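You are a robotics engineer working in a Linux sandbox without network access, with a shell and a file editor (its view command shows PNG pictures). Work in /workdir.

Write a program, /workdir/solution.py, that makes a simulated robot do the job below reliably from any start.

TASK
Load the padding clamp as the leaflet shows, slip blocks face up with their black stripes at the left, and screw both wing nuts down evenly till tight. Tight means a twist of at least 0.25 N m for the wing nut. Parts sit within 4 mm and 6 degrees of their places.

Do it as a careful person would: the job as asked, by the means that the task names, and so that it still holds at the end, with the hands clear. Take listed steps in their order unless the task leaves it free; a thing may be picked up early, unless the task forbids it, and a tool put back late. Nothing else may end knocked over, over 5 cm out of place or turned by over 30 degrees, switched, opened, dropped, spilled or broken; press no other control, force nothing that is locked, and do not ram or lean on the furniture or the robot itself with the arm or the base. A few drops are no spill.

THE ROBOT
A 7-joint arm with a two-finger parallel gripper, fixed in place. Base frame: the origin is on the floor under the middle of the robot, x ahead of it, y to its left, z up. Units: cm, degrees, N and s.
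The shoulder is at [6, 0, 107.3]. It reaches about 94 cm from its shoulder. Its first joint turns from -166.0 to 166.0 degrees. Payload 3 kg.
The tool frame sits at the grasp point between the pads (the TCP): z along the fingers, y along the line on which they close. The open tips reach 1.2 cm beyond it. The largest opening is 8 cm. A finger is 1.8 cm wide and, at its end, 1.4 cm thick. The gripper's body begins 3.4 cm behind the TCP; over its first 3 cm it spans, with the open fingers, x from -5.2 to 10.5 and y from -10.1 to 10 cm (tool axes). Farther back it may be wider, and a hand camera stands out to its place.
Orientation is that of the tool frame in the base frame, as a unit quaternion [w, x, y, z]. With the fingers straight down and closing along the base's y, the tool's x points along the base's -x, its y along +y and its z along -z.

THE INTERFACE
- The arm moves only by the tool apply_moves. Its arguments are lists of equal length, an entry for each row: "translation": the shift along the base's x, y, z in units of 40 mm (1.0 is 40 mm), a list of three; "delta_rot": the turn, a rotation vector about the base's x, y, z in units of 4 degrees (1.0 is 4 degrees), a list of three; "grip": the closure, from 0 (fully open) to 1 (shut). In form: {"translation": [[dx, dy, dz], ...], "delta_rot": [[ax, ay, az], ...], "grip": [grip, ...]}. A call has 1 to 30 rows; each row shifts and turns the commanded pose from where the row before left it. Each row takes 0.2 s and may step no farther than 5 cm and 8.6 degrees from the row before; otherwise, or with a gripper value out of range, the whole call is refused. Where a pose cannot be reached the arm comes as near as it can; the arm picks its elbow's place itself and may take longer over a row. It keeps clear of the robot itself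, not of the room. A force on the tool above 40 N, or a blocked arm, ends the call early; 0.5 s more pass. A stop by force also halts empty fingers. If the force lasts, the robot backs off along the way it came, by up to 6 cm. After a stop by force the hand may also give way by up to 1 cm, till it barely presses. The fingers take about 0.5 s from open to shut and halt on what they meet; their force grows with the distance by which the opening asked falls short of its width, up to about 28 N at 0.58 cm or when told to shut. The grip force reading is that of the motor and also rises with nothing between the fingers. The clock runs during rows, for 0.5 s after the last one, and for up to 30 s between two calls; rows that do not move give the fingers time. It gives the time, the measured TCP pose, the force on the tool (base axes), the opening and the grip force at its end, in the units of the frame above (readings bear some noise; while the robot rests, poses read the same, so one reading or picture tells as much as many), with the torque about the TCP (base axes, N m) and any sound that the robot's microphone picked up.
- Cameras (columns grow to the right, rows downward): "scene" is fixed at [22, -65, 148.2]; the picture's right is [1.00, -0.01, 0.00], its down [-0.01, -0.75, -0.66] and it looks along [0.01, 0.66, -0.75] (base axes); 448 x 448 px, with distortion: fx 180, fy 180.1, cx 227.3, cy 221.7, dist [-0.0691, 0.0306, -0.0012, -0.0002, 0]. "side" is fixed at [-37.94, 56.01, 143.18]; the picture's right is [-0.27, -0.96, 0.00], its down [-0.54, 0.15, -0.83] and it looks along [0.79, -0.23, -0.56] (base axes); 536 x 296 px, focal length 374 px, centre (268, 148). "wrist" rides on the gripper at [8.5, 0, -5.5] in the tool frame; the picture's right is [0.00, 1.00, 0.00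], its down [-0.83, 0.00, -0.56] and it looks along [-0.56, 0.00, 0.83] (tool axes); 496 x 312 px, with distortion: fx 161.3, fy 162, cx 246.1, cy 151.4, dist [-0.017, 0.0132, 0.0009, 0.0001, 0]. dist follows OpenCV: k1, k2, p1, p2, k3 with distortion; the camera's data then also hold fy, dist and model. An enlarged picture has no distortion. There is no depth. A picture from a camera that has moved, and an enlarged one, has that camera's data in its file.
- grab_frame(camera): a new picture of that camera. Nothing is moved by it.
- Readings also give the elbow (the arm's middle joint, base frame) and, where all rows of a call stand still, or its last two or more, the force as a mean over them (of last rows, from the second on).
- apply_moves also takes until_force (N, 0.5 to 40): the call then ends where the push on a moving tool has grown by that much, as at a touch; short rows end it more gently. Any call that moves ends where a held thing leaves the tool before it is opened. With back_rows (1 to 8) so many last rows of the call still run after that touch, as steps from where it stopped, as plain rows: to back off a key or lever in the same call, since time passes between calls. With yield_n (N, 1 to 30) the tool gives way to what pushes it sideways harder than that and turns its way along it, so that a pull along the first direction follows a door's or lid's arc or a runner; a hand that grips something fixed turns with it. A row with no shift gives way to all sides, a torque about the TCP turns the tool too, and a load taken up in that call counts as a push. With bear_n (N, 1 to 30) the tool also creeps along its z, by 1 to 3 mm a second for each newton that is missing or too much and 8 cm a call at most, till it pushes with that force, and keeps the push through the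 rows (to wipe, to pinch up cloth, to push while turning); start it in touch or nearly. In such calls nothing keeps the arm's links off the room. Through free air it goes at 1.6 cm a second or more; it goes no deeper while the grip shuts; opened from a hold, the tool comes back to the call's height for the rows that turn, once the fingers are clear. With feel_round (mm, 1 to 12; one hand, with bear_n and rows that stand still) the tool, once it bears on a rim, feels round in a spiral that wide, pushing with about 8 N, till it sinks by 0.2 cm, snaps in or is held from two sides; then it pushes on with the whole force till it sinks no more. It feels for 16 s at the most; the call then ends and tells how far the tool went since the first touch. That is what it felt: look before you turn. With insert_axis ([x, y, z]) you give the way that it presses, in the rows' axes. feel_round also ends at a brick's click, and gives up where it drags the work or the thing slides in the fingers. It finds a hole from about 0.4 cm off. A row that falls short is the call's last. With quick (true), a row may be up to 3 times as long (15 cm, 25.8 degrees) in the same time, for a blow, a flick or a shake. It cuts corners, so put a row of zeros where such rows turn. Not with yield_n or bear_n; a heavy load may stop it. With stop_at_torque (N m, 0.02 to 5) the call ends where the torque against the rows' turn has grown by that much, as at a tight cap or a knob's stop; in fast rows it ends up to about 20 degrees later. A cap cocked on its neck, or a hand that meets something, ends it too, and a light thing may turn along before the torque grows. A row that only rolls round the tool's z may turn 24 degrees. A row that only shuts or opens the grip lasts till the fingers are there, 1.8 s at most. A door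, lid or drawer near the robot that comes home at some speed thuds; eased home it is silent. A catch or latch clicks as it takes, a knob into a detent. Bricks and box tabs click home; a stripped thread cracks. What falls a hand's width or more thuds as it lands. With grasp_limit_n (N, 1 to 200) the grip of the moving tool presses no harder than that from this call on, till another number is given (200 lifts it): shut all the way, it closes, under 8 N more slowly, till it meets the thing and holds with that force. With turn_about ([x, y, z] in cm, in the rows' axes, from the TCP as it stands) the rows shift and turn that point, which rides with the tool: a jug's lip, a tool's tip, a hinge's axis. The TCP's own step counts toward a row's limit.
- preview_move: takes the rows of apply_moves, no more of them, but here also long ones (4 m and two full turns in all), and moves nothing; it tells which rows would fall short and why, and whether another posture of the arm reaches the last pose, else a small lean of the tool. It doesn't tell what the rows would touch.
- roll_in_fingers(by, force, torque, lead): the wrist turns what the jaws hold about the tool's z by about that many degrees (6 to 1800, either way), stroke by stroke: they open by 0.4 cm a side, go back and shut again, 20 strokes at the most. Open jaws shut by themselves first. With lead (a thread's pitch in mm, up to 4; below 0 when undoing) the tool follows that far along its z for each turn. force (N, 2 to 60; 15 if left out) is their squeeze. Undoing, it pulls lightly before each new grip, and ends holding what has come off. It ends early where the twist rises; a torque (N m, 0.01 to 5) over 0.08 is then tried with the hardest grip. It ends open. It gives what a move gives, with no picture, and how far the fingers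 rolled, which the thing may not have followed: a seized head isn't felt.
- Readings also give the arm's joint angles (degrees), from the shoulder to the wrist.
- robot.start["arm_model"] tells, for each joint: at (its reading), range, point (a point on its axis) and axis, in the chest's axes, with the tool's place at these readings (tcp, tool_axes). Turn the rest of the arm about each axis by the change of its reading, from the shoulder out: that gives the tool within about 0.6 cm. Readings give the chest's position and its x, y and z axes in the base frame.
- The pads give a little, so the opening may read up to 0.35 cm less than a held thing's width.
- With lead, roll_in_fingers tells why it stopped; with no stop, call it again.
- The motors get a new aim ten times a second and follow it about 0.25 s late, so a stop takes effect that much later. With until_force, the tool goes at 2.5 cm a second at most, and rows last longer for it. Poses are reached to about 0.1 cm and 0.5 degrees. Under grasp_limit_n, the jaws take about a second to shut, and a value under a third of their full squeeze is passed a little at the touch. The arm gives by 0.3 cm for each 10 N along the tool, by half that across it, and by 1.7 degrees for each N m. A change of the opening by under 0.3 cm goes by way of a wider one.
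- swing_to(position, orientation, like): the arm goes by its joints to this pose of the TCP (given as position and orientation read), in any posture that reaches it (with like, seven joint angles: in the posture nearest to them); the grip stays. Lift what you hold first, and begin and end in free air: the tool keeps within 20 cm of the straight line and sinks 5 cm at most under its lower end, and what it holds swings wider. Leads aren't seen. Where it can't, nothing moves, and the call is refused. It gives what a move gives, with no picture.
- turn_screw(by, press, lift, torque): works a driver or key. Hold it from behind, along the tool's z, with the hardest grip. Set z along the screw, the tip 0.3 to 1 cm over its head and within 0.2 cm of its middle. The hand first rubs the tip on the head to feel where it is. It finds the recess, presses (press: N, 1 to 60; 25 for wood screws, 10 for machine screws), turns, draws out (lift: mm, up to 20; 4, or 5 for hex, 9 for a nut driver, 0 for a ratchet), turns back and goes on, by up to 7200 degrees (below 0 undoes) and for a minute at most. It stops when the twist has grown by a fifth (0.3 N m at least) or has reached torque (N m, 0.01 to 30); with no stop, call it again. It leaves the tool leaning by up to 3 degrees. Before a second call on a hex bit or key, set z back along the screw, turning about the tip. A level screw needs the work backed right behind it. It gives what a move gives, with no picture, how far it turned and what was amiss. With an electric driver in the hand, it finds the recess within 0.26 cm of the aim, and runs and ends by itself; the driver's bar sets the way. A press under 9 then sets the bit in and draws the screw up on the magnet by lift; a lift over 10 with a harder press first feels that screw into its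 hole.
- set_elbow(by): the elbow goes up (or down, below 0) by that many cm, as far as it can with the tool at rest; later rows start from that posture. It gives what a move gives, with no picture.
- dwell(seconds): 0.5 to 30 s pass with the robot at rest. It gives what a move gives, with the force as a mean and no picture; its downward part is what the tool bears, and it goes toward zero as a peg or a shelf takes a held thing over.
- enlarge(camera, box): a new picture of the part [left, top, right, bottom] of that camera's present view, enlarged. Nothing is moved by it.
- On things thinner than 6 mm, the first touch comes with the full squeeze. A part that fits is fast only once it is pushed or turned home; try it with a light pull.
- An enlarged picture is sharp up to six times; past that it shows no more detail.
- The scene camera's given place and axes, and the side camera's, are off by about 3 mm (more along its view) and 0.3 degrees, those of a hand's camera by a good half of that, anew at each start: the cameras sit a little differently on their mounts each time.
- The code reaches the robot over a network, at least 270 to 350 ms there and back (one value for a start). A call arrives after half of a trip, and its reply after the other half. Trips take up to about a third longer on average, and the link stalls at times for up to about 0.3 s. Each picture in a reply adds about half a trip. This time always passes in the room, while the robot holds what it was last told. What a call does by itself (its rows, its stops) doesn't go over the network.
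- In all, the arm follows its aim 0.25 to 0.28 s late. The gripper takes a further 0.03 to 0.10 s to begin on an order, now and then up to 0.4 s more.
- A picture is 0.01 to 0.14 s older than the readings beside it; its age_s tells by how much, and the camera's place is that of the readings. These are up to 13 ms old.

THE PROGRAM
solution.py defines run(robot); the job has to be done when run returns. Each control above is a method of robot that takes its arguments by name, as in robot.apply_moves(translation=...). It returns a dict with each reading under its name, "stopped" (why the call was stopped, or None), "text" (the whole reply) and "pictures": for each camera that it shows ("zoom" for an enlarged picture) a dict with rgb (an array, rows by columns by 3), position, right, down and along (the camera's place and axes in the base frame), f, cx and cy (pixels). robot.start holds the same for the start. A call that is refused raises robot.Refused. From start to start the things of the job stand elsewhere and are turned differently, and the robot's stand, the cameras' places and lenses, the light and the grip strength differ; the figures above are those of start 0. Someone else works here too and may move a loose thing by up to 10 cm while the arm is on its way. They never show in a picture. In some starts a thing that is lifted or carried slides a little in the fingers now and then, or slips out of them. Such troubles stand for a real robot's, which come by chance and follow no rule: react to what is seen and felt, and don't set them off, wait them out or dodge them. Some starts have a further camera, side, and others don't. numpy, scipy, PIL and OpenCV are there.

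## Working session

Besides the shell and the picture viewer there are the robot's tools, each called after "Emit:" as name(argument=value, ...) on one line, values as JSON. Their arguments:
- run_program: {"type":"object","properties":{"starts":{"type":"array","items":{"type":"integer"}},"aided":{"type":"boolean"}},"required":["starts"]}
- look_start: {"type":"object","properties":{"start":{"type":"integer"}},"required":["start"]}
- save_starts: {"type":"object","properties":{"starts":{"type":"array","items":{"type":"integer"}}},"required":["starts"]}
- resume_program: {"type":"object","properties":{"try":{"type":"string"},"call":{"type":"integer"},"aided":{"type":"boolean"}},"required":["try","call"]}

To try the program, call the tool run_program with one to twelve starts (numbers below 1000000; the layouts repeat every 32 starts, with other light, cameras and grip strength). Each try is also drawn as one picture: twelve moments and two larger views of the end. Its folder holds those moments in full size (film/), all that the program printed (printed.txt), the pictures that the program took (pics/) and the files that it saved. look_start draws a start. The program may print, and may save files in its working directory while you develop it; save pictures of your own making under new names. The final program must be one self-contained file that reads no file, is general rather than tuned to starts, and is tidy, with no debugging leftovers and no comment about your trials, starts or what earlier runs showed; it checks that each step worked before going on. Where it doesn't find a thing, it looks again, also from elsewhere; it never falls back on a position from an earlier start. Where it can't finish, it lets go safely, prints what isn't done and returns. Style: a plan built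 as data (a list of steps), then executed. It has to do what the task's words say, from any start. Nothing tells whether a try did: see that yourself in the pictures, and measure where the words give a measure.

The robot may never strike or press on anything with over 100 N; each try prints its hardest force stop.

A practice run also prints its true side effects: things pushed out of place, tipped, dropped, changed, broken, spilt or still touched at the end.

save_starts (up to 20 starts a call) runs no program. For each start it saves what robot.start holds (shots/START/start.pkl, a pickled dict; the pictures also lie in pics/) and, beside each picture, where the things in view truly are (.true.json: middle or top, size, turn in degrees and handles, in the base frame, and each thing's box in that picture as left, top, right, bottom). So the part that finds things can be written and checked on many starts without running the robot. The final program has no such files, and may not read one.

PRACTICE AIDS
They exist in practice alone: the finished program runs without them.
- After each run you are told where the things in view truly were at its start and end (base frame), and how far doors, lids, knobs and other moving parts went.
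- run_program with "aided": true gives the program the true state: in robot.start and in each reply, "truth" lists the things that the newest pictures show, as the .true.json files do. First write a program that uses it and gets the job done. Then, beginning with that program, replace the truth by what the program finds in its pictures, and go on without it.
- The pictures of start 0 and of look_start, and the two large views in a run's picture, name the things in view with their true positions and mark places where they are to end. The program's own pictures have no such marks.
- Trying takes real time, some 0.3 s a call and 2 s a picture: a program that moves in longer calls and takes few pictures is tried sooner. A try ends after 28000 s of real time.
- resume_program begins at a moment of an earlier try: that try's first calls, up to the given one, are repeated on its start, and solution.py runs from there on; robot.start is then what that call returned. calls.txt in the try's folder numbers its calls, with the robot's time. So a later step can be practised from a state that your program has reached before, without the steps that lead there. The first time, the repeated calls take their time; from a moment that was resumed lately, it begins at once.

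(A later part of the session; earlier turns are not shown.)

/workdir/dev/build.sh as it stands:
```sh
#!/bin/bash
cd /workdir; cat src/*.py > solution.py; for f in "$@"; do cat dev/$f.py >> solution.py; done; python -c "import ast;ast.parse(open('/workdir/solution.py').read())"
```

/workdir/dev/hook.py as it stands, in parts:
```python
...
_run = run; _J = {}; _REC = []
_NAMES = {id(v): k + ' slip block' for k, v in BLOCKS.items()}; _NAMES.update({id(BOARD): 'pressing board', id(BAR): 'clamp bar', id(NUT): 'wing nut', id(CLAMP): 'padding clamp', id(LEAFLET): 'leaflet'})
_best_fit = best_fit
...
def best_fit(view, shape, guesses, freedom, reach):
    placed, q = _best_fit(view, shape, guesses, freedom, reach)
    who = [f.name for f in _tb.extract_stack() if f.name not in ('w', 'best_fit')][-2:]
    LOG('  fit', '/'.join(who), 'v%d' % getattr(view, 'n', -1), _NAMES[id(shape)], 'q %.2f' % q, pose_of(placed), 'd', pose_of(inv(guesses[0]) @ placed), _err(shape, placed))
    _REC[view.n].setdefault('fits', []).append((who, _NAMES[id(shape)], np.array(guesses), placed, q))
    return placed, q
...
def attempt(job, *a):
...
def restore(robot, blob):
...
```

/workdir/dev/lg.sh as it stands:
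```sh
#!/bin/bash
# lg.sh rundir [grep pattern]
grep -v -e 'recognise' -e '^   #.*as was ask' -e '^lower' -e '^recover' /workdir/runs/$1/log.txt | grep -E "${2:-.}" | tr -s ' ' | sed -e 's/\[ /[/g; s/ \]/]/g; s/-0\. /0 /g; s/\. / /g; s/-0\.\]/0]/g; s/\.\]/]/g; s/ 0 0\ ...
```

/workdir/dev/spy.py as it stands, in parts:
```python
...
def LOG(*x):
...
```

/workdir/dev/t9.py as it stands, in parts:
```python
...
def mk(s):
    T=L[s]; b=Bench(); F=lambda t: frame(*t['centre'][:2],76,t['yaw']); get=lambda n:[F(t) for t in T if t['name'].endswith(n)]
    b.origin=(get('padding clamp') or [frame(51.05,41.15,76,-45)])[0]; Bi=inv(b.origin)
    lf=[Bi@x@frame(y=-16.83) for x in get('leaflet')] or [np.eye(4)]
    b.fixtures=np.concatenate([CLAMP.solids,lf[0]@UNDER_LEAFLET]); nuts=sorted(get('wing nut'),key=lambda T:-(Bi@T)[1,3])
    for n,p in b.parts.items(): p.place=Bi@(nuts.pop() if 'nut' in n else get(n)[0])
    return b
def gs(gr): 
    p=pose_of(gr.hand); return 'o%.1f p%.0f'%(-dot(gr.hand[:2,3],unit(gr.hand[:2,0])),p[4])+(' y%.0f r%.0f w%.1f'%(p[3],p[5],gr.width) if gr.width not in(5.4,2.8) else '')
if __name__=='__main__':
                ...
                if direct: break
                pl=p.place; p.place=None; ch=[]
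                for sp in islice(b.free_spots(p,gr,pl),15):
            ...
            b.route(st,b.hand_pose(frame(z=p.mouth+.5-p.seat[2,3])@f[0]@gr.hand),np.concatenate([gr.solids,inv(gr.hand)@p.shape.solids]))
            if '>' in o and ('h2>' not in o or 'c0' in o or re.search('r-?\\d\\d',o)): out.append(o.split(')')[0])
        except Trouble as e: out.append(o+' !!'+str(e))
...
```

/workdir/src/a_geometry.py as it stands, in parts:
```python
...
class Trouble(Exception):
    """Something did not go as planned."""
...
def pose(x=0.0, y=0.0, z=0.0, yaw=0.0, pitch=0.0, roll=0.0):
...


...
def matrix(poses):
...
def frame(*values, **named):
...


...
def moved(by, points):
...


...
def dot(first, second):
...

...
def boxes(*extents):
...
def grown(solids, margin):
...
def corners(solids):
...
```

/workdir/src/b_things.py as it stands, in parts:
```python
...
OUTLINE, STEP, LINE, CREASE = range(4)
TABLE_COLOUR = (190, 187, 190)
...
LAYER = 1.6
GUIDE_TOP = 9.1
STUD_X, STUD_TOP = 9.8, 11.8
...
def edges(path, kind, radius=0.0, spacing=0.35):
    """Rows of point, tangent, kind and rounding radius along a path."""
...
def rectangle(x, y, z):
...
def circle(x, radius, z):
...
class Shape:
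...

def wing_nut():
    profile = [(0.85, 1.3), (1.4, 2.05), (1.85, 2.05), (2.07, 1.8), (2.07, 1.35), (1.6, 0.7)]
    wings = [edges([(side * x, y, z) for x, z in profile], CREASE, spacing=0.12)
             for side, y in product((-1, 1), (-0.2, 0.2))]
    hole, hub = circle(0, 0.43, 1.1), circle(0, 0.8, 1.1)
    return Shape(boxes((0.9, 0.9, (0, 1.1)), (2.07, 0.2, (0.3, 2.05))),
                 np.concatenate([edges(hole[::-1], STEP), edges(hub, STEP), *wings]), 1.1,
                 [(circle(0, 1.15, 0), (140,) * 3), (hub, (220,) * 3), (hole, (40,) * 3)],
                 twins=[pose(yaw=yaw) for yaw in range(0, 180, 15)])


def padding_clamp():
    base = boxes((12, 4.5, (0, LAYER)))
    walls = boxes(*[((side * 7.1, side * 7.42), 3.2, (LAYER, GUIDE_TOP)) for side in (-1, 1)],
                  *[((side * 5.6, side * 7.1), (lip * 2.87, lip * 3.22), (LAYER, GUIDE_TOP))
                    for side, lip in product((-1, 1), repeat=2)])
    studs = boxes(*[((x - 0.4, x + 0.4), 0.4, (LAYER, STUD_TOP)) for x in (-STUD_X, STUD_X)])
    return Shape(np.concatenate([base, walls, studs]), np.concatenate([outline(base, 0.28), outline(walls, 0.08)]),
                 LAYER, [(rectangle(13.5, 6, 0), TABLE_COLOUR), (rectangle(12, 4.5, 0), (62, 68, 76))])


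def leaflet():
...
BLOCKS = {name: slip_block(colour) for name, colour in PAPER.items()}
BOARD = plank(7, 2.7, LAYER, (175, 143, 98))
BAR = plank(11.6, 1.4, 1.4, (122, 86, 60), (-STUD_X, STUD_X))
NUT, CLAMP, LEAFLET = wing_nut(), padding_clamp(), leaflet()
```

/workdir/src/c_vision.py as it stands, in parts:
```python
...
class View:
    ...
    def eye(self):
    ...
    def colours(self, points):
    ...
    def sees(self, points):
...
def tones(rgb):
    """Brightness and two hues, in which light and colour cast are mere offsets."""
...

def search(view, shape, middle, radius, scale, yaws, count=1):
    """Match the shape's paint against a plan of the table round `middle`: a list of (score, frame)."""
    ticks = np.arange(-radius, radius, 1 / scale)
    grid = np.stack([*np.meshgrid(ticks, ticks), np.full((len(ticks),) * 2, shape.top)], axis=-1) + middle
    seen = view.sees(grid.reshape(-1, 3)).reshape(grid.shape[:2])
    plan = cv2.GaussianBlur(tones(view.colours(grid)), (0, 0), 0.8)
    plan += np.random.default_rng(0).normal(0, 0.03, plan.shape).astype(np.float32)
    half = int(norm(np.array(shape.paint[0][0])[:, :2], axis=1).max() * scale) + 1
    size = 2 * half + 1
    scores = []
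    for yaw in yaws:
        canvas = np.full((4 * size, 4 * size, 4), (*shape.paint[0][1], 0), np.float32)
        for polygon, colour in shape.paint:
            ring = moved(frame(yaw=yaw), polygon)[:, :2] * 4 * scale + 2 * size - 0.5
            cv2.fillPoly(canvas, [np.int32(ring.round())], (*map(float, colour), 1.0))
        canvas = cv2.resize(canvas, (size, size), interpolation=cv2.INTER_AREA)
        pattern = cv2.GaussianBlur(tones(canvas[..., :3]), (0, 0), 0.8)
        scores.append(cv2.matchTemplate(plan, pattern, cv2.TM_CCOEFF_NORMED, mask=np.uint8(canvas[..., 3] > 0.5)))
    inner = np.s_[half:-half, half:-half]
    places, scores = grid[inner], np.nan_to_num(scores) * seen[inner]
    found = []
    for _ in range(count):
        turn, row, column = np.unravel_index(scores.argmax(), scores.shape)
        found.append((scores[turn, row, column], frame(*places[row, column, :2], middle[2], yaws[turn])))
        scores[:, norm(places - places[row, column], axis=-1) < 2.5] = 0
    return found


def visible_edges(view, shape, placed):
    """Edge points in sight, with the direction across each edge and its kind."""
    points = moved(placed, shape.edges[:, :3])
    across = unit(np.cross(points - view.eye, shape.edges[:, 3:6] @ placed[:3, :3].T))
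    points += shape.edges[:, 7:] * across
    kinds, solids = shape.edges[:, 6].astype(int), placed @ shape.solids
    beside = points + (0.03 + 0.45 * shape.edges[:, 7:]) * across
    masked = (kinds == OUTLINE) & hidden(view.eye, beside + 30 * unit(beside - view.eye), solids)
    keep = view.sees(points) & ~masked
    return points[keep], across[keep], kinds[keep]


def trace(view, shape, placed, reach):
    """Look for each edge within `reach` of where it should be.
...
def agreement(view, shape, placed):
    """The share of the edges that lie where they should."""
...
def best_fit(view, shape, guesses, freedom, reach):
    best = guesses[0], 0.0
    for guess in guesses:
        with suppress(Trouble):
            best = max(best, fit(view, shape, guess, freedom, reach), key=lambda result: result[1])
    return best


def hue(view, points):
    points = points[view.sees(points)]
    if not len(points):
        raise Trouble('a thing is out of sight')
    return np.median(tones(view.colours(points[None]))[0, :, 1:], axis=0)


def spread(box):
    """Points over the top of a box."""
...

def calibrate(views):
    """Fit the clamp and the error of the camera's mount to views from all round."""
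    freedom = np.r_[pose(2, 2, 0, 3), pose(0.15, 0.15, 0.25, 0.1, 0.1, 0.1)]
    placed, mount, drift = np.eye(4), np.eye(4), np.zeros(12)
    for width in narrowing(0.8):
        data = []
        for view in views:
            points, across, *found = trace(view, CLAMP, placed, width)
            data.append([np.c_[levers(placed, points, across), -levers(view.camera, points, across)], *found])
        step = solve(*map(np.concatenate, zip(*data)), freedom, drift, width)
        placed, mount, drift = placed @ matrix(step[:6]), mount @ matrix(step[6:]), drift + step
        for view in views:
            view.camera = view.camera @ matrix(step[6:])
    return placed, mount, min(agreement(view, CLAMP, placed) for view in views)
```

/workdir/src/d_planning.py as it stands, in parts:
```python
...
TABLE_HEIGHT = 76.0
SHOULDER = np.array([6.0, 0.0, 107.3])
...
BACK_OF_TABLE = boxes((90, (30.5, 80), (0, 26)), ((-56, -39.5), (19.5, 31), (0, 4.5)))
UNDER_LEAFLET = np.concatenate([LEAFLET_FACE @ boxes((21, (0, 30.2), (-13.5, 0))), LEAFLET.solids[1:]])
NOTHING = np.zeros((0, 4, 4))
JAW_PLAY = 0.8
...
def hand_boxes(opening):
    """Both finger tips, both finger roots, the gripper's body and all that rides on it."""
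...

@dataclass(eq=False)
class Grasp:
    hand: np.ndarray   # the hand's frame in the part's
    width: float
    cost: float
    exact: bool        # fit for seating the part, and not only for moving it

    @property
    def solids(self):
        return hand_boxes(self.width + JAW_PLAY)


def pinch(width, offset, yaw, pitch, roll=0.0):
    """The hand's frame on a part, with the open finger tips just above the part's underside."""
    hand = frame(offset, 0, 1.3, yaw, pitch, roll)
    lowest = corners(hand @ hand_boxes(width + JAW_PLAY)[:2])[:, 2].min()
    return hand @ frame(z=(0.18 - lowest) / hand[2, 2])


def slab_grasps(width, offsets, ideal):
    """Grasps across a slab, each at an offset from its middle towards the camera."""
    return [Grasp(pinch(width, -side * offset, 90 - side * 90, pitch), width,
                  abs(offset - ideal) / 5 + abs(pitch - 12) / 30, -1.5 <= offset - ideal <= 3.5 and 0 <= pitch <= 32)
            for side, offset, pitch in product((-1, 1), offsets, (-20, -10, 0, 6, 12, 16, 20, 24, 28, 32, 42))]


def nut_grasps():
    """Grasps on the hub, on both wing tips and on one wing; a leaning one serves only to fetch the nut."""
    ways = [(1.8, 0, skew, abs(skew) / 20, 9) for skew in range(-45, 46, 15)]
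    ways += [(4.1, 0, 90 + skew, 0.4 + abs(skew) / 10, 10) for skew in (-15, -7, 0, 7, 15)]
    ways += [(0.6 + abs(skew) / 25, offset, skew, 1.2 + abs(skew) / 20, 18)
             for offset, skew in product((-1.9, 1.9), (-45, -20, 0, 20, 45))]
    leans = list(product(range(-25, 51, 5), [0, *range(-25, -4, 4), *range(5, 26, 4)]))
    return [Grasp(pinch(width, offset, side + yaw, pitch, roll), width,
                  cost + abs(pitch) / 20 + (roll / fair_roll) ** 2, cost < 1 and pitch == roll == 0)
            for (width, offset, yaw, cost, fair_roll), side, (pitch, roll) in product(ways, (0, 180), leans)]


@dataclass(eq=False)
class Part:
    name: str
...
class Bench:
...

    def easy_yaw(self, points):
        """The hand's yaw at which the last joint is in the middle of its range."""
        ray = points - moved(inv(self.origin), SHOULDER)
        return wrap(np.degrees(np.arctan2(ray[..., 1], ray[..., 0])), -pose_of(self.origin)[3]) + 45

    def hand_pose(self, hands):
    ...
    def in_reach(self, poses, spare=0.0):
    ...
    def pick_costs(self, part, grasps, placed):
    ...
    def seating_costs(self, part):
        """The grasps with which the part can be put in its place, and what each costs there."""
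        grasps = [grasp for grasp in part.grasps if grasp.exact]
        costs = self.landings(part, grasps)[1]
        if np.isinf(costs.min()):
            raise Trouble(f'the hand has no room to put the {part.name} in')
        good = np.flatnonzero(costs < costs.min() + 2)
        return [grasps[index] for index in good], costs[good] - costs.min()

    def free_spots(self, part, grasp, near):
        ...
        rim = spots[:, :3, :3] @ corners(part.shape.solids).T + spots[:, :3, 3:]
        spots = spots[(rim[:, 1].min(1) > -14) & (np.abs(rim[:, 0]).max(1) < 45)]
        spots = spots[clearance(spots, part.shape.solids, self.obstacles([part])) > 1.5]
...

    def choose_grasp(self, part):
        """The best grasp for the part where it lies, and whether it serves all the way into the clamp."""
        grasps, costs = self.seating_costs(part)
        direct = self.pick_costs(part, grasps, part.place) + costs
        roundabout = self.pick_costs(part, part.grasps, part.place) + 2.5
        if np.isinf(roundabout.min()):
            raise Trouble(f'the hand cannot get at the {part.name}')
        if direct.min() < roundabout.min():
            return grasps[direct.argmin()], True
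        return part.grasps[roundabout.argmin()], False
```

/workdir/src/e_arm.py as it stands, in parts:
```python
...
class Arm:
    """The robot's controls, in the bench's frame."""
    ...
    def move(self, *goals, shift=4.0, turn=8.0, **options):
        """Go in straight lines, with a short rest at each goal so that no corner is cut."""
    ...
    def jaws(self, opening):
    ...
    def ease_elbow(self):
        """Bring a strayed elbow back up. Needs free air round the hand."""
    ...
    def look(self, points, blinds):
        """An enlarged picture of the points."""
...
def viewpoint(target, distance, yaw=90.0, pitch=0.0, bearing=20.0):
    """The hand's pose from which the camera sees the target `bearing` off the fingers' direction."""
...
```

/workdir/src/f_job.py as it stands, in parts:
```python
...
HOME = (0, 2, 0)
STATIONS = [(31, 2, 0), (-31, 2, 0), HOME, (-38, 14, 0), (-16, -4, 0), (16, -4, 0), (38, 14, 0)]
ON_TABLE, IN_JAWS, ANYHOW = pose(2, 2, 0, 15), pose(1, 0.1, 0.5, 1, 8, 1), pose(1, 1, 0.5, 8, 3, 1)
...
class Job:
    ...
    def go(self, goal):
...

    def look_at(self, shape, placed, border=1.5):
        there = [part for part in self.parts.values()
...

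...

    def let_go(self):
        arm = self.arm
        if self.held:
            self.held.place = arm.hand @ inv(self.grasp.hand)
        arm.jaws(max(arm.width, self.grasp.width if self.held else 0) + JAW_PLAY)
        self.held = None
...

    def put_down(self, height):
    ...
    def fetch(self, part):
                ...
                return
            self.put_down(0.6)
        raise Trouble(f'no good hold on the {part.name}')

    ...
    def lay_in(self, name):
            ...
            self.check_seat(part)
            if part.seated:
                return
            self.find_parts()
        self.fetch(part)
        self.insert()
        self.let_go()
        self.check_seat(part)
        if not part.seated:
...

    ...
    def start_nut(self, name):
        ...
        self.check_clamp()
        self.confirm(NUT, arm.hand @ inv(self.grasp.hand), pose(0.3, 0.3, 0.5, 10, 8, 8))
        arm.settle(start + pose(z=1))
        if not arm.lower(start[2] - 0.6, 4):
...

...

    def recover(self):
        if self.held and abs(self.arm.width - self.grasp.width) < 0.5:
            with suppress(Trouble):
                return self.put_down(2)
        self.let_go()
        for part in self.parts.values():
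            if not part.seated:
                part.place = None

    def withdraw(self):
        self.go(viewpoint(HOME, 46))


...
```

```bash
cd /workdir && cp -r src dev/src_v1 && python - <<'E'
def sub(p, a, b):
    s=open(p).read(); assert s.count(a)==1,(p,a,s.count(a)); open(p,'w').write(s.replace(a,b))
def between(p, a, b, new):
    s=open(p).read(); i=s.index(a); j=s.index(b,i); open(p,'w').write(s[:i]+new+s[j:])

p='src/b_things.py'
between(p,'def wing_nut():','def padding_clamp','''def wing_edges(placed, faces):
    profile = [(0.85, 1.3), (1.4, 2.05), (1.85, 2.05), (2.07, 1.8), (2.07, 1.2), (1.45, 0.4)]
    return [edges(moved(placed, [(side * x, y, z) for x, z in profile]), CREASE, spacing=0.12)
            for side, y in product((-1, 1), faces)]


def wing_nut():
    rims = [edges(circle(0, 0.43, 1.1)[::-1], STEP), edges(circle(0, 0.8, 1.1), STEP)]
    return Shape(boxes((0.9, 0.9, (0, 1.1)), (2.07, 0.2, (0.3, 2.05))),
                 np.concatenate(rims + wing_edges(np.eye(4), (-0.2, 0.2))),
                 twins=[pose(yaw=yaw) for yaw in range(0, 180, 15)])


def fallen_nut(lean):
    """A wing nut on its side, with its wings towards +y and the tip of one of them on the table."""
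    axle = frame(0, -1.03, 0.9, roll=-90)
    placed = axle @ frame(yaw=lean)
    rims = [edges(moved(axle, circle(0, 0.88, z)[19:30]), CREASE) for z in (0, 1.15)]
    return Shape(placed @ NUT.solids, np.concatenate(rims + wing_edges(placed, [-0.2])), period=360.0,
                 twins=[pose(yaw=yaw) for yaw in range(0, 360, 15)])


''')
sub(p,'''(rectangle(12, 4.5, 0), (62, 68, 76))])''','''(rectangle(12, 4.5, 0), (62, 68, 76))],
                 twins=[pose(0, y, 0, yaw) for y, yaw in product((0, -1.5, 1.5), (0, -6, 6))])''')
sub(p,'''NUT, CLAMP, LEAFLET = wing_nut(), padding_clamp(), leaflet()''','''NUT, CLAMP, LEAFLET = wing_nut(), padding_clamp(), leaflet()
FALLEN_NUTS = [fallen_nut(-20), fallen_nut(20)]''')

p='src/c_vision.py'
between(p,'def search(','def visible_edges','''def plan_of(view, middle, radius, scale):
    """The picture laid out level round `middle`: the points, which of them are in sight, and their tones."""
    ticks = np.arange(-radius, radius, 1 / scale)
    grid = np.stack([*np.meshgrid(ticks, ticks), np.zeros((len(ticks),) * 2)], axis=-1) + middle
    seen = view.sees(grid.reshape(-1, 3)).reshape(grid.shape[:2])
    return grid, seen, cv2.GaussianBlur(tones(view.colours(grid)), (0, 0), 0.8)


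def peaks_of(scores, grid, yaws, least):
    """The frames on the table with the highest scores."""
    found = []
    while len(found) < 8 and scores.max() > least:
        turn, row, column = np.unravel_index(scores.argmax(), scores.shape)
        found.append(frame(*grid[row, column, :2], yaw=yaws[turn]))
        scores[:, norm(grid - grid[row, column], axis=-1) < 2.5] = 0
    return found


def search(view, shape, middle, radius, scale):
    """Where on the table the shape's paint matches the picture."""
    grid, seen, plan = plan_of(view, (*middle[:2], shape.top), radius, scale)
    plan += np.random.default_rng(0).normal(0, 0.03, plan.shape).astype(np.float32)
    half = int(norm(np.array(shape.paint[0][0])[:, :2], axis=1).max() * scale) + 1
    size, yaws = 2 * half + 1, np.arange(0, shape.period, 6)
    scores = []
    for yaw in yaws:
        canvas = np.full((4 * size, 4 * size, 4), (*shape.paint[0][1], 0), np.float32)
        for polygon, colour in shape.paint:
            ring = moved(frame(yaw=yaw), polygon)[:, :2] * 4 * scale + 2 * size - 0.5
            cv2.fillPoly(canvas, [np.int32(ring.round())], (*map(float, colour), 1.0))
        canvas = cv2.resize(canvas, (size, size), interpolation=cv2.INTER_AREA)
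        pattern = cv2.GaussianBlur(tones(canvas[..., :3]), (0, 0), 0.8)
        scores.append(cv2.matchTemplate(plan, pattern, cv2.TM_CCOEFF_NORMED, mask=np.uint8(canvas[..., 3] > 0.5)))
    inner = np.s_[half:-half, half:-half]
    scores = np.nan_to_num(scores) * seen[inner]
    return peaks_of(scores, grid[inner], yaws, max(0.3, scores.max() - 0.25))


def specks(view, middle, radius):
    """Where small things lie on the table: edges of all directions, with plain ground round them."""
    scale = 5
    grid, seen, plan = plan_of(view, (*middle[:2], 1), radius, scale)
    along_y, along_x = np.gradient(plan[..., 0] * scale)
    xx, xy, yy = (cv2.GaussianBlur(term * seen, (0, 0), 0.9 * scale)
                  for term in (along_x ** 2, along_x * along_y, along_y ** 2))
    busy = np.sqrt(np.maximum((xx + yy) / 2 - np.hypot((xx - yy) / 2, xy), 0))
    ring = np.float32(abs(np.hypot(*np.mgrid[-22:23, -22:23]) / scale - 3.8) < 0.5)
    scores = (busy - 1.5 * cv2.filter2D(busy, -1, ring / ring.sum())) * seen
    return peaks_of(scores[None], grid, [0], 0.1)


''')

p='src/d_planning.py'
between(p,'@dataclass(eq=False)\nclass Grasp','    def easy_yaw','''@dataclass(eq=False)
class Grasp:
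    hand: np.ndarray           # the hand's frame in the part's
    width: float
    opening: float
    cost: float
    exact: bool = False        # fit for seating the part, and not only for moving it
    hold: np.ndarray = None    # the hand's frame once the jaws are shut, where that is another

    @property
    def solids(self):
        return hand_boxes(self.opening)


def pinch(hand, opening, gap=0.18):
    """The hand, moved along its fingers till their open tips are just above the table."""
    lowest = corners(hand @ hand_boxes(opening)[:2])[:, 2].min()
    return hand @ frame(z=(gap - lowest) / hand[2, 2])


def slab_grasps(width, offsets, ideal):
    """Grasps across a slab, each at an offset from its middle towards the camera."""
    opening = width + JAW_PLAY
    return [Grasp(pinch(frame(-side * offset, 0, 1.3, 90 - side * 90, pitch), opening), width, opening,
                  abs(offset - ideal) / 5 + abs(pitch - 12) / 30, -1.5 <= offset - ideal <= 3.5 and 0 <= pitch <= 32)
            for side, offset, pitch in product((-1, 1), offsets, (-20, -10, 0, 6, 12, 16, 20, 24, 28, 32, 42))]


def nut_grasps():
    """Grasps on the hub, on both wing tips and on one wing.

    Those that lean, or in which one finger sweeps the nut to the other, serve to fetch it out of a corner.
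    """
    ways = [(1.8, 0, aside, skew, abs(skew) / 20, 9)
            for aside, skew in product((0, -1.3, 1.3, -2.6, 2.6), range(-45, 46, 15))]
    ways += [(4.1, 0, aside, 90 + skew, 0.4 + abs(skew) / 10, 10)
             for aside, skew in product((0, -1.5, 1.5), (-15, -7, 0, 7, 15))]
    ways += [(0.6 + abs(skew) / 25, offset, 0, skew, 1.2 + (skew / 20) ** 2, 18)
             for offset, skew in product((-1.9, 1.9), (-35, -20, 0, 20, 35))]
    leans = list(product(range(-25, 51, 5), [0, *range(-25, -4, 4), *range(5, 26, 4)]))
    grasps = []
    for (width, offset, aside, yaw, cost, fair_roll), side, (pitch, roll) in product(ways, (0, 180), leans):
        cost += abs(aside) / 2.5 + abs(pitch) / 20 + (roll / (fair_roll - abs(aside))) ** 2
        if cost < 6.5:
            opening = width + JAW_PLAY + 2 * abs(aside)
            hold = pinch(frame(offset, 0, 1.3, side + yaw, pitch, roll), opening)
            sweep = frame(*moved(frame(yaw=side + yaw), [0, aside, 0]))
            grasps.append(Grasp(sweep @ hold, width, opening, cost, cost < 1 and pitch == roll == aside == 0, hold))
    return grasps


def righting_grasps():
    """Grasps on the wing tips of a fallen nut, from which a swing of the hand stands it up."""
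    width, opening = 4.0, 5.0
    grasps = []
    for side, lean in ((1, 35), (1, 45), (-1, 20), (-1, 28)):
        hand = frame(0, 0.55, 0, side * 90, side * lean) @ frame(-side * 0.6, 0, 1.0)
        hold = pinch(frame(0, 0, 1.3, 90, side * (lean - 65)), opening)
        grasps.append(Grasp(pinch(hand, opening, 0), width, opening, 0, hold=hold))
    return grasps


@cache
def grasps_on(shape):
    if shape in FALLEN_NUTS:
        return righting_grasps()
    if shape is NUT:
        return nut_grasps()
    if shape is BAR:
        return slab_grasps(2.8, np.r_[-10.8, -10:11, 10.8], 3)
    return slab_grasps(5.4, np.r_[-6:-2, -1.5:3.6:0.25, 4:7], 0)


@dataclass(eq=False)
class Part:
    name: str
    shape: Shape
    seat: np.ndarray           # where it belongs
    mouth: float               # the height at which it enters the clamp
    rolls: tuple = (0,)        # how it may lean at its seat, to keep the hand off the leaflet
    place: np.ndarray = None   # where it is known to lie
    fallen: Shape = None       # its shape there, if it lies on its side
    seated: bool = False

    @property
    def solids(self):
        return self.place @ (self.fallen or self.shape).solids


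def job_parts():
    layers = {**{f'{name} slip block': shape for name, shape in BLOCKS.items()}, 'pressing board': BOARD}
    parts = [Part(name, shape, frame(z=LAYER * level), GUIDE_TOP, (0, 3, 6, 9))
             for level, (name, shape) in enumerate(layers.items(), 1)]
    parts.append(Part('clamp bar', BAR, frame(z=6 * LAYER), STUD_TOP))
    parts += [Part(f'{side} wing nut', NUT, frame(x, 0, STUD_TOP), STUD_TOP)
              for side, x in (('left', -STUD_X), ('right', STUD_X))]
    return {part.name: part for part in parts}


class Bench:
    """What is known of the table, and how the hand can move over it."""

    def __init__(self):
        self.origin = frame(z=TABLE_HEIGHT)
        self.table = np.eye(4)     # where the clamp stood at first
        self.leaflet = np.eye(4)
        self.parts = job_parts()

    @property
    def fixtures(self):
        return np.concatenate([CLAMP.solids, self.leaflet @ UNDER_LEAFLET])

    @property
    def loose(self):
        """The parts that are known to lie about."""
        return [part for part in self.parts.values() if part.place is not None and not part.seated]

    @property
    def clamp(self):
        """The clamp's shape with what has been put into it."""
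        load = [part.solids for part in self.parts.values() if part.seated]
        return replace(CLAMP, solids=np.concatenate([CLAMP.solids, *load]))

    def follow(self, clamp):
        """Move the bench's frame to where the clamp is seen."""
        self.origin, self.table, self.leaflet = self.origin @ clamp, inv(clamp) @ self.table, inv(clamp) @ self.leaflet
        for part in self.loose:
            part.place = inv(clamp) @ part.place

    def solids(self, but=()):
        lying = [part for part in self.parts.values() if part.place is not None and part not in but]
        return np.concatenate([self.fixtures, *(part.solids for part in lying)])

    def obstacles(self, but=()):
        return np.concatenate([self.solids(but), self.table @ BACK_OF_TABLE])

''')
sub(p,'for grasp in part.grasps if grasp.exact]','for grasp in grasps_on(part.shape) if grasp.exact]')
sub(p,'''        spots = spots[(rim[:, 1].min(1) > -14) & (np.abs(rim[:, 0]).max(1) < 45)]''','''        spots = self.table @ spots[(rim[:, 1].min(1) > -14) & (np.abs(rim[:, 0]).max(1) < 45)]''')
s=open(p).read(); i=s.index('    def choose_grasp')
s=s[:i]+'''    def choose_grasp(self, part):
        """The best grasp for the part where it lies, and whether it serves all the way into the clamp."""
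        any_grasps = grasps_on(part.fallen or part.shape)
        roundabout = self.pick_costs(part, any_grasps, part.place) + 2.5
        if np.isinf(roundabout.min()):
            raise Trouble(f'the hand cannot get at the {part.name}')
        grasps, costs = self.seating_costs(part)
        direct = self.pick_costs(part, grasps, part.place) + costs
        if direct.min() < roundabout.min() and not part.fallen:
            return grasps[direct.argmin()], True
        return any_grasps[roundabout.argmin()], False
'''
open(p,'w').write(s)
E
sed -i 's/b.fixtures=np.concatenate(\[CLAMP.solids,lf\[0\]@UNDER_LEAFLET\])/b.leaflet=lf[0]/; s/pl=p.place; p.place=None; ch=\[\]/pl=p.place; p.place=None; ch=[]; gr=replace(gr,hand=gr.hand if gr.hold is None else gr.hold,opening=gr.width+.8)/; s/(p\[3\],p\[5\],gr.width)/(p[3],p[5],gr.width)+" a%.1f c%.1f"%((gr.opening-gr.width-.8)\/2,gr.cost)/' dev/t9.py; sed -i "s/('h2>' not in o or/(n[-1]=='t' or 'h2>' not in o or/" dev/t9.py; cd dev; python t9.py | grep -v '^[0-9]*  [0-9.]*s$'
```

```text
1 R o0.0 p-5 y0 r0 w1.8 a0.0 c0.2 c1.6 h2>(-34,7 2.4s
3 L o-0.0 p-0 y-180 r0 w1.8 a1.3 c0.5 c0.9 h2>(-34,7 | R o0.3 p-25 y-75 r-5 w4.1 a-0.0 c3.4 c1.0 h3>(-28,7 4.1s
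5 Y o-1.6 p12 c1.1 h6>(-22,-2 | R o0.0 p-5 y0 r0 w1.8 a0.0 c0.2 c2.0 h2>(-37,7 3.2s
6 R o-0.0 p-0 y105 r13 w4.1 a-0.0 c3.6 c1.0 h3>(-31,7 3.3s
7 Y o-3.1 p12 c0.8 h6>(-34,1 | R o-0.4 p30 y-90 r5 w4.1 a-0.0 c2.1 c1.2 h3>(-28,7 3.1s
8 R o0.1 p-20 y-180 r0 w1.8 a0.0 c1.0 c1.2 h2>(-28,7 3.3s
9 R o0.0 p-5 y-180 r5 w1.8 a1.3 c1.2 c1.1 h2>(-31,7 3.5s
11 L o-0.2 p25 y165 r-0 w1.8 a0.0 c2.0 c1.2 h2>(-22,1 | R o0.1 p-20 y90 r-0 w4.1 a-0.0 c1.4 c1.4 h2>(-28,7 4.4s
12 C o10.7 p12 c0.9 h2>(-22,-11 | L o0.0 p-5 y0 r0 w1.8 a0.0 c0.2 c1.2 h2>(-37,7 2.9s
15 L o-0.1 p5 y90 r-5 w4.1 a1.5 c1.6 c1.2 h3>(-28,7 2.7s
16 R o2.0 p-5 y0 r17 w0.6 a-0.0 c2.3 c1.0 h3>(-28,7 2.7s
17 L o0.1 p-15 y90 r0 w4.1 a-0.0 c1.1 c1.3 h2>(-28,7 | R o-0.7 p45 y165 r5 w1.8 a2.6 c4.7 c1.0 h3>(-28,7 3.3s
18 R o-0.3 p35 y90 r-0 w4.1 a-0.0 c2.1 c1.0 h2>(-28,7 2.6s
19 R o0.1 p-15 y-180 r-0 w1.8 a0.0 c0.8 c2.0 h2>(-37,7 2.9s
21 L o-0.0 p10 y97 r0 w4.1 a-0.0 c1.6 c1.0 h2>(-25,-2 4.1s
22 R o-0.4 p35 y-180 r5 w1.8 a0.0 c2.1 c1.1 h2>(-34,7 3.0s
24 R o0.4 p-25 y-90 r5 w4.1 a1.5 c2.6 c0.6 h3>(-28,7 3.1s
25 C o-11.0 p28 c0.8 h2>(22,-8 | L o-0.1 p10 y-90 r-5 w4.1 a-0.0 c1.1 c1.4 h2>(-31,7 | R o-0.6 p40 y-90 r-5 w4.1 a1.5 c3.3 c1.1 h3>(-28,7 3.5s
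27 L o-0.0 p10 y90 r0 w4.1 a-0.0 c0.9 c1.2 h2>(-34,7 | R o2.1 p-25 y-20 r-9 w1.4 a0.0 c3.7 c1.2 h3>(-28,7 3.6s
28 R o2.0 p-5 y-180 r17 w0.6 a-0.0 c2.3 c1.1 h3>(-28,7 2.7s
29 Y o-3.1 p12 c0.8 h2>(-34,1 | L o-0.1 p15 y0 r0 w1.8 a0.0 c0.8 c1.2 h2>(-31,7 | R o0.1 p-5 y105 r5 w4.1 a1.5 c3.1 c0.8 h3>(-31,7 4.3s
30 R o1.8 p-10 y-160 r-0 w1.4 a0.0 c2.7 c1.3 h2>(-28,7 2.8s
```

```bash
cd /workdir && cat > dev/ed.py <<'E'
def sub(p, a, b):
    p='/workdir/src/'+p; s=open(p).read(); assert s.count(a)==1,(p,a,s.count(a)); open(p,'w').write(s.replace(a,b))
def between(p, a, b, new):
    p='/workdir/src/'+p; s=open(p).read(); i=s.index(a); j=s.index(b,i) if b else len(s); open(p,'w').write(s[:i]+new+s[j:])
E
cd dev; python - <<'E'
from ed import *
p='f_job.py'
sub(p,"STATIONS = [(31, 2, 0), (-31, 2, 0), HOME, (-38, 14, 0), (-16, -4, 0), (16, -4, 0), (38, 14, 0)]",
"STATIONS = [(-31, 2, 0), (31, 2, 0), HOME, (-38, 14, 0), (-16, -4, 0), (16, -4, 0), (38, 14, 0)]")
between(p,'    def look_at(','    def let_go(','''    def look_at(self, shape, placed):
        there = [part for part in self.parts.values()
                 if part.place is not None and norm((part.place - placed)[:3, 3]) < 1]
        return self.arm.look(corners(placed @ grown(shape.solids, 1.5)), self.bench.solids(there))

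    def look_over(self, station):
        """A picture of the table round the station, without the parts that are known to lie there."""
        bench = self.bench
        poses = np.array([viewpoint(station, 46, 90, pitch) for pitch in (0, -8, 8, -16, -24)])
        self.go(poses[bench.in_reach(poses, 3).argmax()])
        self.arm.ease_elbow()
        blinds = np.concatenate([bench.solids(), *(grown(part.solids, 0.5) for part in bench.loose)])
        return self.arm.look(corners(frame(*station) @ boxes((24, 23, 0))), blinds)

    # finding things

    def find_clamp(self):
        arm, bench = self.arm, self.bench
        for azimuth in (35, 70, 100, 50, 0, -35, -70, -20):
            bench.origin = frame(z=TABLE_HEIGHT)
            station = pose(*moved(frame(SHOULDER[0], yaw=azimuth), [42, 0, 42]), azimuth)
            arm.move(pose(*arm.pose[:2], 42, *arm.pose[3:]), station)
            ground = matrix(station) @ frame(12, 0, -42)
            with suppress(Trouble):
                view = arm.look(corners(ground @ boxes((30, 44, 0))), NOTHING)
                return self.face_clamp(self.spot_clamp(view, ground[:3, 3], 50))
        raise Trouble('the clamp and its leaflet are not in sight')

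    def spot_clamp(self, view, middle, radius):
        guesses = [spot @ twin for spot in search(view, CLAMP, middle, radius, 1.5) for twin in matrix(CLAMP.twins)]
        placed, agrees = best_fit(view, self.bench.clamp, guesses, ON_TABLE, 1.5)
        if agrees < 0.6:
            raise Trouble('the clamp is not in sight')
        return placed @ frame(yaw=180 * (inv(self.bench.origin @ placed)[1, 3] > 0))

    def face_clamp(self, placed):
        """Take the clamp's frame for the bench's, and make sure of it from the front."""
        arm, bench = self.arm, self.bench
        bench.origin = bench.origin @ placed
        station = bench.hand_pose(matrix(viewpoint(HOME, 46)))
        if not bench.in_reach(station[None])[0]:
            raise Trouble('the clamp is out of reach')
        arm.move(station)
        view = arm.look(corners(boxes((26, (-16, 26), 0))), NOTHING)
        clamp = self.spot_clamp(view, HOME, 22)
        view.blinds = np.concatenate([view.blinds, clamp @ CLAMP.solids])
        guesses = [clamp @ frame(x) for x in np.arange(-9, 10, 1.5)]
        card, agrees = best_fit(view, LEAFLET, guesses, pose(2, 1, 0, 3), 1.2)
        if agrees < 0.6:
            raise Trouble('no leaflet stands behind the clamp')
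        self.table_hue = hue(view, spread(boxes((25, (-15, 5), 0))[0]))
        bench.origin, bench.leaflet = bench.origin @ clamp, inv(clamp) @ card

    def measure_clamp(self):
        arm, bench, views = self.arm, self.bench, []
        for sight in ((26, 90, -15), (25, 0, 20), (24, 90, 15, 15), (25, 180, 20), (24, 250, 10, 15)):
            self.go(viewpoint((0, 0, 3), *sight))
            views.append(arm.look(corners(grown(CLAMP.solids, 1)), NOTHING))
        placed, mount, agrees = calibrate(views, bench.clamp)
        if agrees < 0.45:
            raise Trouble('the views of the clamp do not agree')
        bench.follow(placed)
        arm.mount = arm.mount @ mount

    def check_clamp(self):
        """See, past the part in the hand, that the clamp still stands where it was measured."""
        arm, bench = self.arm, self.bench
        blinds = [arm.hand @ inv(self.grasp.hand) @ self.held.shape.solids, *(part.solids for part in bench.loose)]
        view = arm.look(corners(grown(CLAMP.solids, 1)), np.concatenate(blinds))
        placed, agrees = best_fit(view, bench.clamp, [np.eye(4)], pose(0.3, 0.3, 0, 1), 0.6)
        if agrees < 0.55 or offset(CLAMP, placed, np.eye(4)) > 0.6:
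            raise Trouble('the clamp has moved')

    def follow_clamp(self):
        self.withdraw()
        placed = self.spot_clamp(self.arm.look(corners(boxes((26, 20, 0))), NOTHING), HOME, 30)
        if offset(CLAMP, placed, np.eye(4)) > 0.45:
            self.bench.follow(placed)
            self.measure_clamp()

    def resembles(self, view, shape, placed, agrees):
        if not shape.paint:
            return agrees > (0.38 if shape is NUT else 0.5)
        if agrees < 0.6:
            return False
        expected = self.table_hue + (tones(shape.paint[1][1]) - tones(TABLE_COLOUR))[1:]
        return norm(hue(view, spread(placed @ shape.solids[0])) - expected) < 0.28

    def confirm(self, part, guess, freedom=ON_TABLE):
        """Look closely where a part should be, and note how it lies. Tells whether it is there."""
        view, small = self.look_at(part.shape, guess), part.shape is NUT
        part.place = part.fallen = None
        for fallen in [None, *FALLEN_NUTS * small]:
            shape = fallen or part.shape
            placed, agrees = best_fit(view, shape, guess @ matrix(shape.twins), freedom, 0.3 if small else 0.6)
            if self.resembles(view, shape, placed, agrees):
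                part.place = placed @ frame(yaw=shape.period * (dot(placed[:3, 0], guess[:3, 0]) < 0))
                part.fallen = fallen
                return True
        return False

    def candidates(self, view, shape, station):
        if shape is NUT:
            yield from specks(view, station, 26)
            return
        for spot in search(view, shape, station, 33, 2.5):
            guess, agrees = best_fit(view, shape, spot @ matrix(shape.twins), ON_TABLE, 0.9)
            with suppress(Trouble):
                if self.resembles(view, shape, guess, agrees):
                    yield guess

    def recognise(self, view, part, station):
        for guess in self.candidates(view, part.shape, station):
            with suppress(Trouble):
                if self.confirm(part, guess):
                    view.blinds = np.concatenate([view.blinds, grown(part.solids, 0.5)])
                    return True
        return False

    def find_parts(self, needed=None):
        """Look for all that is not yet in the clamp."""
        missing = [part for part in self.parts.values() if not part.seated]
        for part in missing:
            part.place = None
        for station in STATIONS:
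            with suppress(Trouble):
                view = self.look_over(station)
                missing = [part for part in missing if not self.recognise(view, part, station)]
            if not missing:
                return
        if needed is None or needed in missing:
            raise Trouble(f'the {(needed or missing[0]).name} is not in sight')

    def check_seat(self, part):
        """See whether the part lies where it belongs."""
        part.seated = self.confirm(part, part.seat, ANYHOW) and offset(part.shape, part.place, part.seat) < 0.6

    # handling parts

    def hover(self, part):
        """Go over the part, see exactly how it lies, and settle on a grasp."""
        bench = self.bench
        for _ in range(3):
            (grasp, direct), upright = bench.choose_grasp(part), not part.fallen
            self.go(bench.hand_pose(part.place @ grasp.hand) + pose(z=7))
            if not self.confirm(part, part.place):
                raise Trouble(f'the {part.name} is no longer where it was')
            if upright == (not part.fallen) and np.isfinite(bench.pick_costs(part, [grasp], part.place)[0]):
                return grasp, direct
        raise Trouble(f'the hand cannot get at the {part.name}')

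    def pick(self, part):
        """Take the part from where it lies. Tells whether the grasp serves for seating it."""
        arm, (grasp, direct) = self.arm, self.hover(part)
        goal = self.bench.hand_pose(part.place @ grasp.hand)
        arm.opening = grasp.opening
        arm.move(goal + pose(z=4))
        if not arm.move(goal + pose(z=0.5), shift=0.5, until_force=4):
            arm.move(goal, shift=0.25, until_force=4)
        if arm.pose[2] > goal[2] + 0.3:
            raise Trouble(f'the fingers met something above the {part.name}')
        hold = inv(part.place) @ arm.hand if grasp.hold is None else grasp.hold
        arm.jaws(0)
        if arm.width < 0.15 or (abs(arm.width - grasp.width) > 0.4 and (direct or part.shape is not NUT)):
            raise Trouble(f'the fingers missed the {part.name}')
        self.held, self.grasp = part, replace(grasp, hand=hold, opening=max(grasp.width, arm.width) + JAW_PLAY)
        self.fallen = part.fallen
        part.place = None
        return direct

''')
sub(p,"self.put_down(0.6)","self.put_down(2.5 if part.fallen else 0.6)")
sub(p,"        self.fallen = part.fallen\n","")
sub(p,"            self.held.place = arm.hand @ inv(self.grasp.hand)\n        arm.jaws(max(arm.width, self.grasp.width if self.held else 0) + JAW_PLAY)",
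"            self.held.place, self.held.fallen = arm.hand @ inv(self.grasp.hand), None\n        arm.jaws(self.grasp.opening if self.held else arm.width + JAW_PLAY)")
sub(p,'''            if part.seated:
                return
            self.find_parts()
''','''            if part.seated:
                return
        if part.place is None:
            self.find_parts(part)
''')
sub(p,'''            self.find_parts()
        for other in self.parts.values():
            if other.shape is NUT and not other.seated and other.place[1, 3] < nut.place[1, 3]:
                nut.place, other.place = other.place, nut.place
''','''            self.find_parts(nut)
        for other in self.bench.loose:
            if other.shape is NUT and other.place[1, 3] < nut.place[1, 3]:
                nut.place, nut.fallen, other.place, other.fallen = other.place, other.fallen, nut.place, nut.fallen
''')
sub(p,"        self.confirm(NUT, arm.hand @ inv(self.grasp.hand), pose(0.3, 0.3, 0.5, 10, 8, 8))\n","")
between(p,'    def recover(','    def withdraw','''    def recover(self):
        """Free the hand, forget where loose parts lay, and make sure of the clamp."""
        self.arm.jaws(self.arm.opening)
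        if self.held and self.arm.width > 0.15:
            with suppress(Trouble):
                self.put_down(2.5)
        self.let_go()
        for part in self.bench.loose:
            part.place = None
        self.follow_clamp()

''')
p='c_vision.py'
sub(p,"def calibrate(views):","def calibrate(views, clamp):")
sub(p,"trace(view, CLAMP, placed, width)","trace(view, clamp, placed, width)")
sub(p,"agreement(view, CLAMP, placed)","agreement(view, clamp, placed)")
sub(p,"best = guesses[0], 0.0","best = np.eye(4), 0.0")
sub(p,"def hue(",'''def offset(shape, one, other):
    """How far apart the shape's corners lie in two placings."""
    return norm(moved(one - other, corners(shape.solids)), axis=1).max()


def hue(''')
E
sed -i "s/'d', pose_of(inv(guesses\[0\]) @ placed), _err/'d', pose_of(inv(guesses[0]) @ placed) if len(guesses) else 0, _err/; s/id(LEAFLET): 'leaflet'})/id(LEAFLET): 'leaflet'}); _NAMES.update({id(s): 'nut' for s in FALLEN_NUTS})/; s/if f.name not in ('w', 'best_fit')/if f.name not in ('w', 'best_fit', '<listcomp>')/" hook.py
sed -i 's/-e .recognise./-e recognise -e candidates/' lg.sh
python - <<'E'
import pickle,numpy as np
exec(open('state.py').read()); d=pickle.loads(_STATE); d['bench']={'origin':d['bench']['origin']}
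open('state.py','w').write('_STATE = %r\n'%pickle.dumps(d))
E
cat > x3.py <<'E'
_jaws = Arm.jaws
def _j2(self, o):
    if o == 0 or self.opening == 0: self.look(corners(self.hand @ boxes((3, 5, 3))), NOTHING)
    _jaws(self, o)
    LOG('jaws', o, self.pose, self.width, self.reading['wrist_force'])
    if o == 0: self.look(corners(self.hand @ boxes((3, 5, 3))), NOTHING)
Arm.jaws = _j2
def _run(robot):
    job = restore(robot, _STATE); job.follow_clamp(); attempt(job, Job.start_nut, 'left wing nut')
ATTEMPTS = 3
E
cd ..; dev/build.sh spy hook state x3
```

```text
(no output)
```

Emit:
resume_program(try="031_start17", call=207, aided=true)

```text
start 17: the program ran to its end; ended at 434 s after 4 calls; force stops 0; side effects: none; picture: runs/034_start17/film.png
truly, at the start (base frame, cm): yellow slip block middle [64.7, 29.8, 76.8], turned -76.0 degrees; pink slip block middle [55.2, 30.6, 76.8], turned -81.0 degrees; white slip block middle [55.6, -19.5, 76.8], turned 73.0 degrees; green slip block middle [65.4, -14.8, 76.8], turned -92.0 degrees; plywood pressing board middle [76.7, -28.9, 76.8], turned 11.0 degrees; brown clamp bar middle [56.3, 4.7, 76.7], turned -96.0 degrees; wing nut middle [76.4, 34.6, 77.0], turned -151.0 degrees; wing nut middle [84.8, 37.2, 77.0], turned 16.0 degrees; padding clamp middle [65.2, 8.0, 81.9], turned -90.0 degrees
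truly, at the end (base frame, cm): yellow slip block middle [65.1, 8.1, 78.4], turned -90.0 degrees; pink slip block middle [65.2, 8.0, 80.0], turned -90.0 degrees; white slip block middle [65.2, 8.1, 81.6], turned -90.0 degrees; green slip block middle [65.3, 7.9, 83.2], turned -90.0 degrees; plywood pressing board middle [65.3, 7.9, 84.8], turned -90.0 degrees; brown clamp bar middle [65.2, 8.0, 86.3], turned 90.0 degrees; wing nut middle [65.2, -1.8, 88.7], turned 178.0 degrees; wing nut middle [81.6, 43.0, 76.9], turned -39.0 degrees; leaflet middle [82.1, 8.0, 89.3], turned -90.0 degrees; padding clamp middle [65.2, 8.0, 81.9], turned -90.0 degrees; red wrapped booklet pack middle [99.8, 10.4, 98.1], turned 90.0 degrees; red wrapped booklet pack middle [100.0, 10.5, 94.7], turned 90.0 degrees
CRASH
```

```bash
cd /workdir && cat runs/034*/log.txt | tr -s ' ' | sed -e 's/\[ /[/g; s/ \]/]/g; s/-0\. /0 /g; s/\. / /g' | cut -c1-170 | head -60
```

```text
Traceback (most recent call last):
 File "solution.py", line 1320, in run
 try: _run(r)
 ~~~~^^^
 File "solution.py", line 1350, in _run
 job = restore(robot, _STATE); job.follow_clamp(); attempt(job, Job.start_nut, 'left wing nut')
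 ~~~~~~~~~~~~~~~~^^
 File "solution.py", line 953, in follow_clamp
 placed = self.spot_clamp(self.arm.look(corners(boxes((26, 20, 0))), NOTHING), HOME, 30)
 File "solution.py", line 908, in spot_clamp
 placed, agrees = best_fit(view, self.bench.clamp, guesses, ON_TABLE, 1.5)
 ~~~~~~~~^^^^^^^^^^^^^^^^^^^^^^^^^^^^^^^^^^^^^^^^^^^^^^^^
 File "solution.py", line 1292, in best_fit
 LOG(' fit', '/'.join(who), 'v%d' % getattr(view, 'n', -1), _NAMES[id(shape)], 'q %.2f' % q, pose_of(placed), 'd', pose_of(inv(guesses[0]) @ placed) if len(guesses) else 
 ~~~~~~^^^^^^^^^^^
KeyError: 140693193944640

PRINT CRASH G(' fit', '/'.join(who), 'v%d' % getattr(view, 'n', -1), _NAMES[id(shape)], 'q %.2f' % q, pose_of(placed), 'd', pose_of(inv(guesses[0]) @ placed) if len(guess
 ~~~~~~^^^^^^^^^^^
KeyError: 140693193944640

end 4 433.3 cpu 4
```

```bash
cd /workdir && sed -i "s/_NAMES\[id(shape)\]/_NAMES.get(id(shape), 'padding clamp')/g" dev/hook.py; cat > dev/raw.sh <<'E'
#!/bin/bash
cat /workdir/runs/$1/log.txt | grep -E "${2:-.}" | tr -s ' ' | sed -e 's/\[ /[/g; s/ \]/]/g; s/-0\. /0 /g; s/\. / /g; s/-0\.\]/0]/g; s/\.\]/]/g; s/ 0 0\]/]/g; s/ slip block//; s/; the commanded.*one//; s/ fit //; s/stopped in row//; s/the force on the tool changed by as much as was aske/touch/' | cut -c1-170
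E
chmod +x dev/raw.sh; dev/build.sh spy hook state x3
```

```text
(no output)
```

Emit:
resume_program(try="031_start17", call=207, aided=true)

```text
start 17: the program ran to its end; ended at 528 s after 47 calls; force stops 0; side effects: padding leaflet is still touched; picture: runs/035_start17/film.png
truly, at the start (base frame, cm): yellow slip block middle [64.7, 29.8, 76.8], turned -76.0 degrees; pink slip block middle [55.2, 30.6, 76.8], turned -81.0 degrees; white slip block middle [55.6, -19.5, 76.8], turned 73.0 degrees; green slip block middle [65.4, -14.8, 76.8], turned -92.0 degrees; plywood pressing board middle [76.7, -28.9, 76.8], turned 11.0 degrees; brown clamp bar middle [56.3, 4.7, 76.7], turned -96.0 degrees; wing nut middle [76.4, 34.6, 77.0], turned -151.0 degrees; wing nut middle [84.8, 37.2, 77.0], turned 16.0 degrees; padding clamp middle [65.2, 8.0, 81.9], turned -90.0 degrees
truly, at the end (base frame, cm): yellow slip block middle [65.1, 8.1, 78.4], turned -90.0 degrees; pink slip block middle [65.2, 8.0, 80.0], turned -90.0 degrees; white slip block middle [65.2, 8.1, 81.6], turned -90.0 degrees; green slip block middle [65.3, 7.9, 83.2], turned -90.0 degrees; plywood pressing board middle [65.3, 7.9, 84.8], turned -90.0 degrees; brown clamp bar middle [65.2, 8.0, 86.3], turned 90.0 degrees; wing nut middle [65.2, -1.8, 88.7], turned 178.0 degrees; wing nut middle [81.6, 43.0, 76.9], turned -39.0 degrees; red wrapped booklet pack middle [99.8, 10.4, 98.1], turned 90.0 degrees; red wrapped booklet pack middle [100.0, 10.5, 94.7], turned 90.0 degrees; red wrapped booklet pack middle [99.7, 10.6, 91.3], turned 88.0 degrees; red wrapped booklet pack middle [99.8, 10.9, 87.9], turned 90.0 degrees; red wrapped booklet pack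 middle [99.8, 10.7, 84.5], turned 87.0 degrees; leaflet middle [79.4, 17.6, 89.4], turned -86.0 degrees; red wrapped booklet pack middle [99.9, 10.6, 81.1], turned 87.0 degrees; red wrapped booklet pack middle [99.8, 10.7, 77.7], turned 88.0 degrees
```

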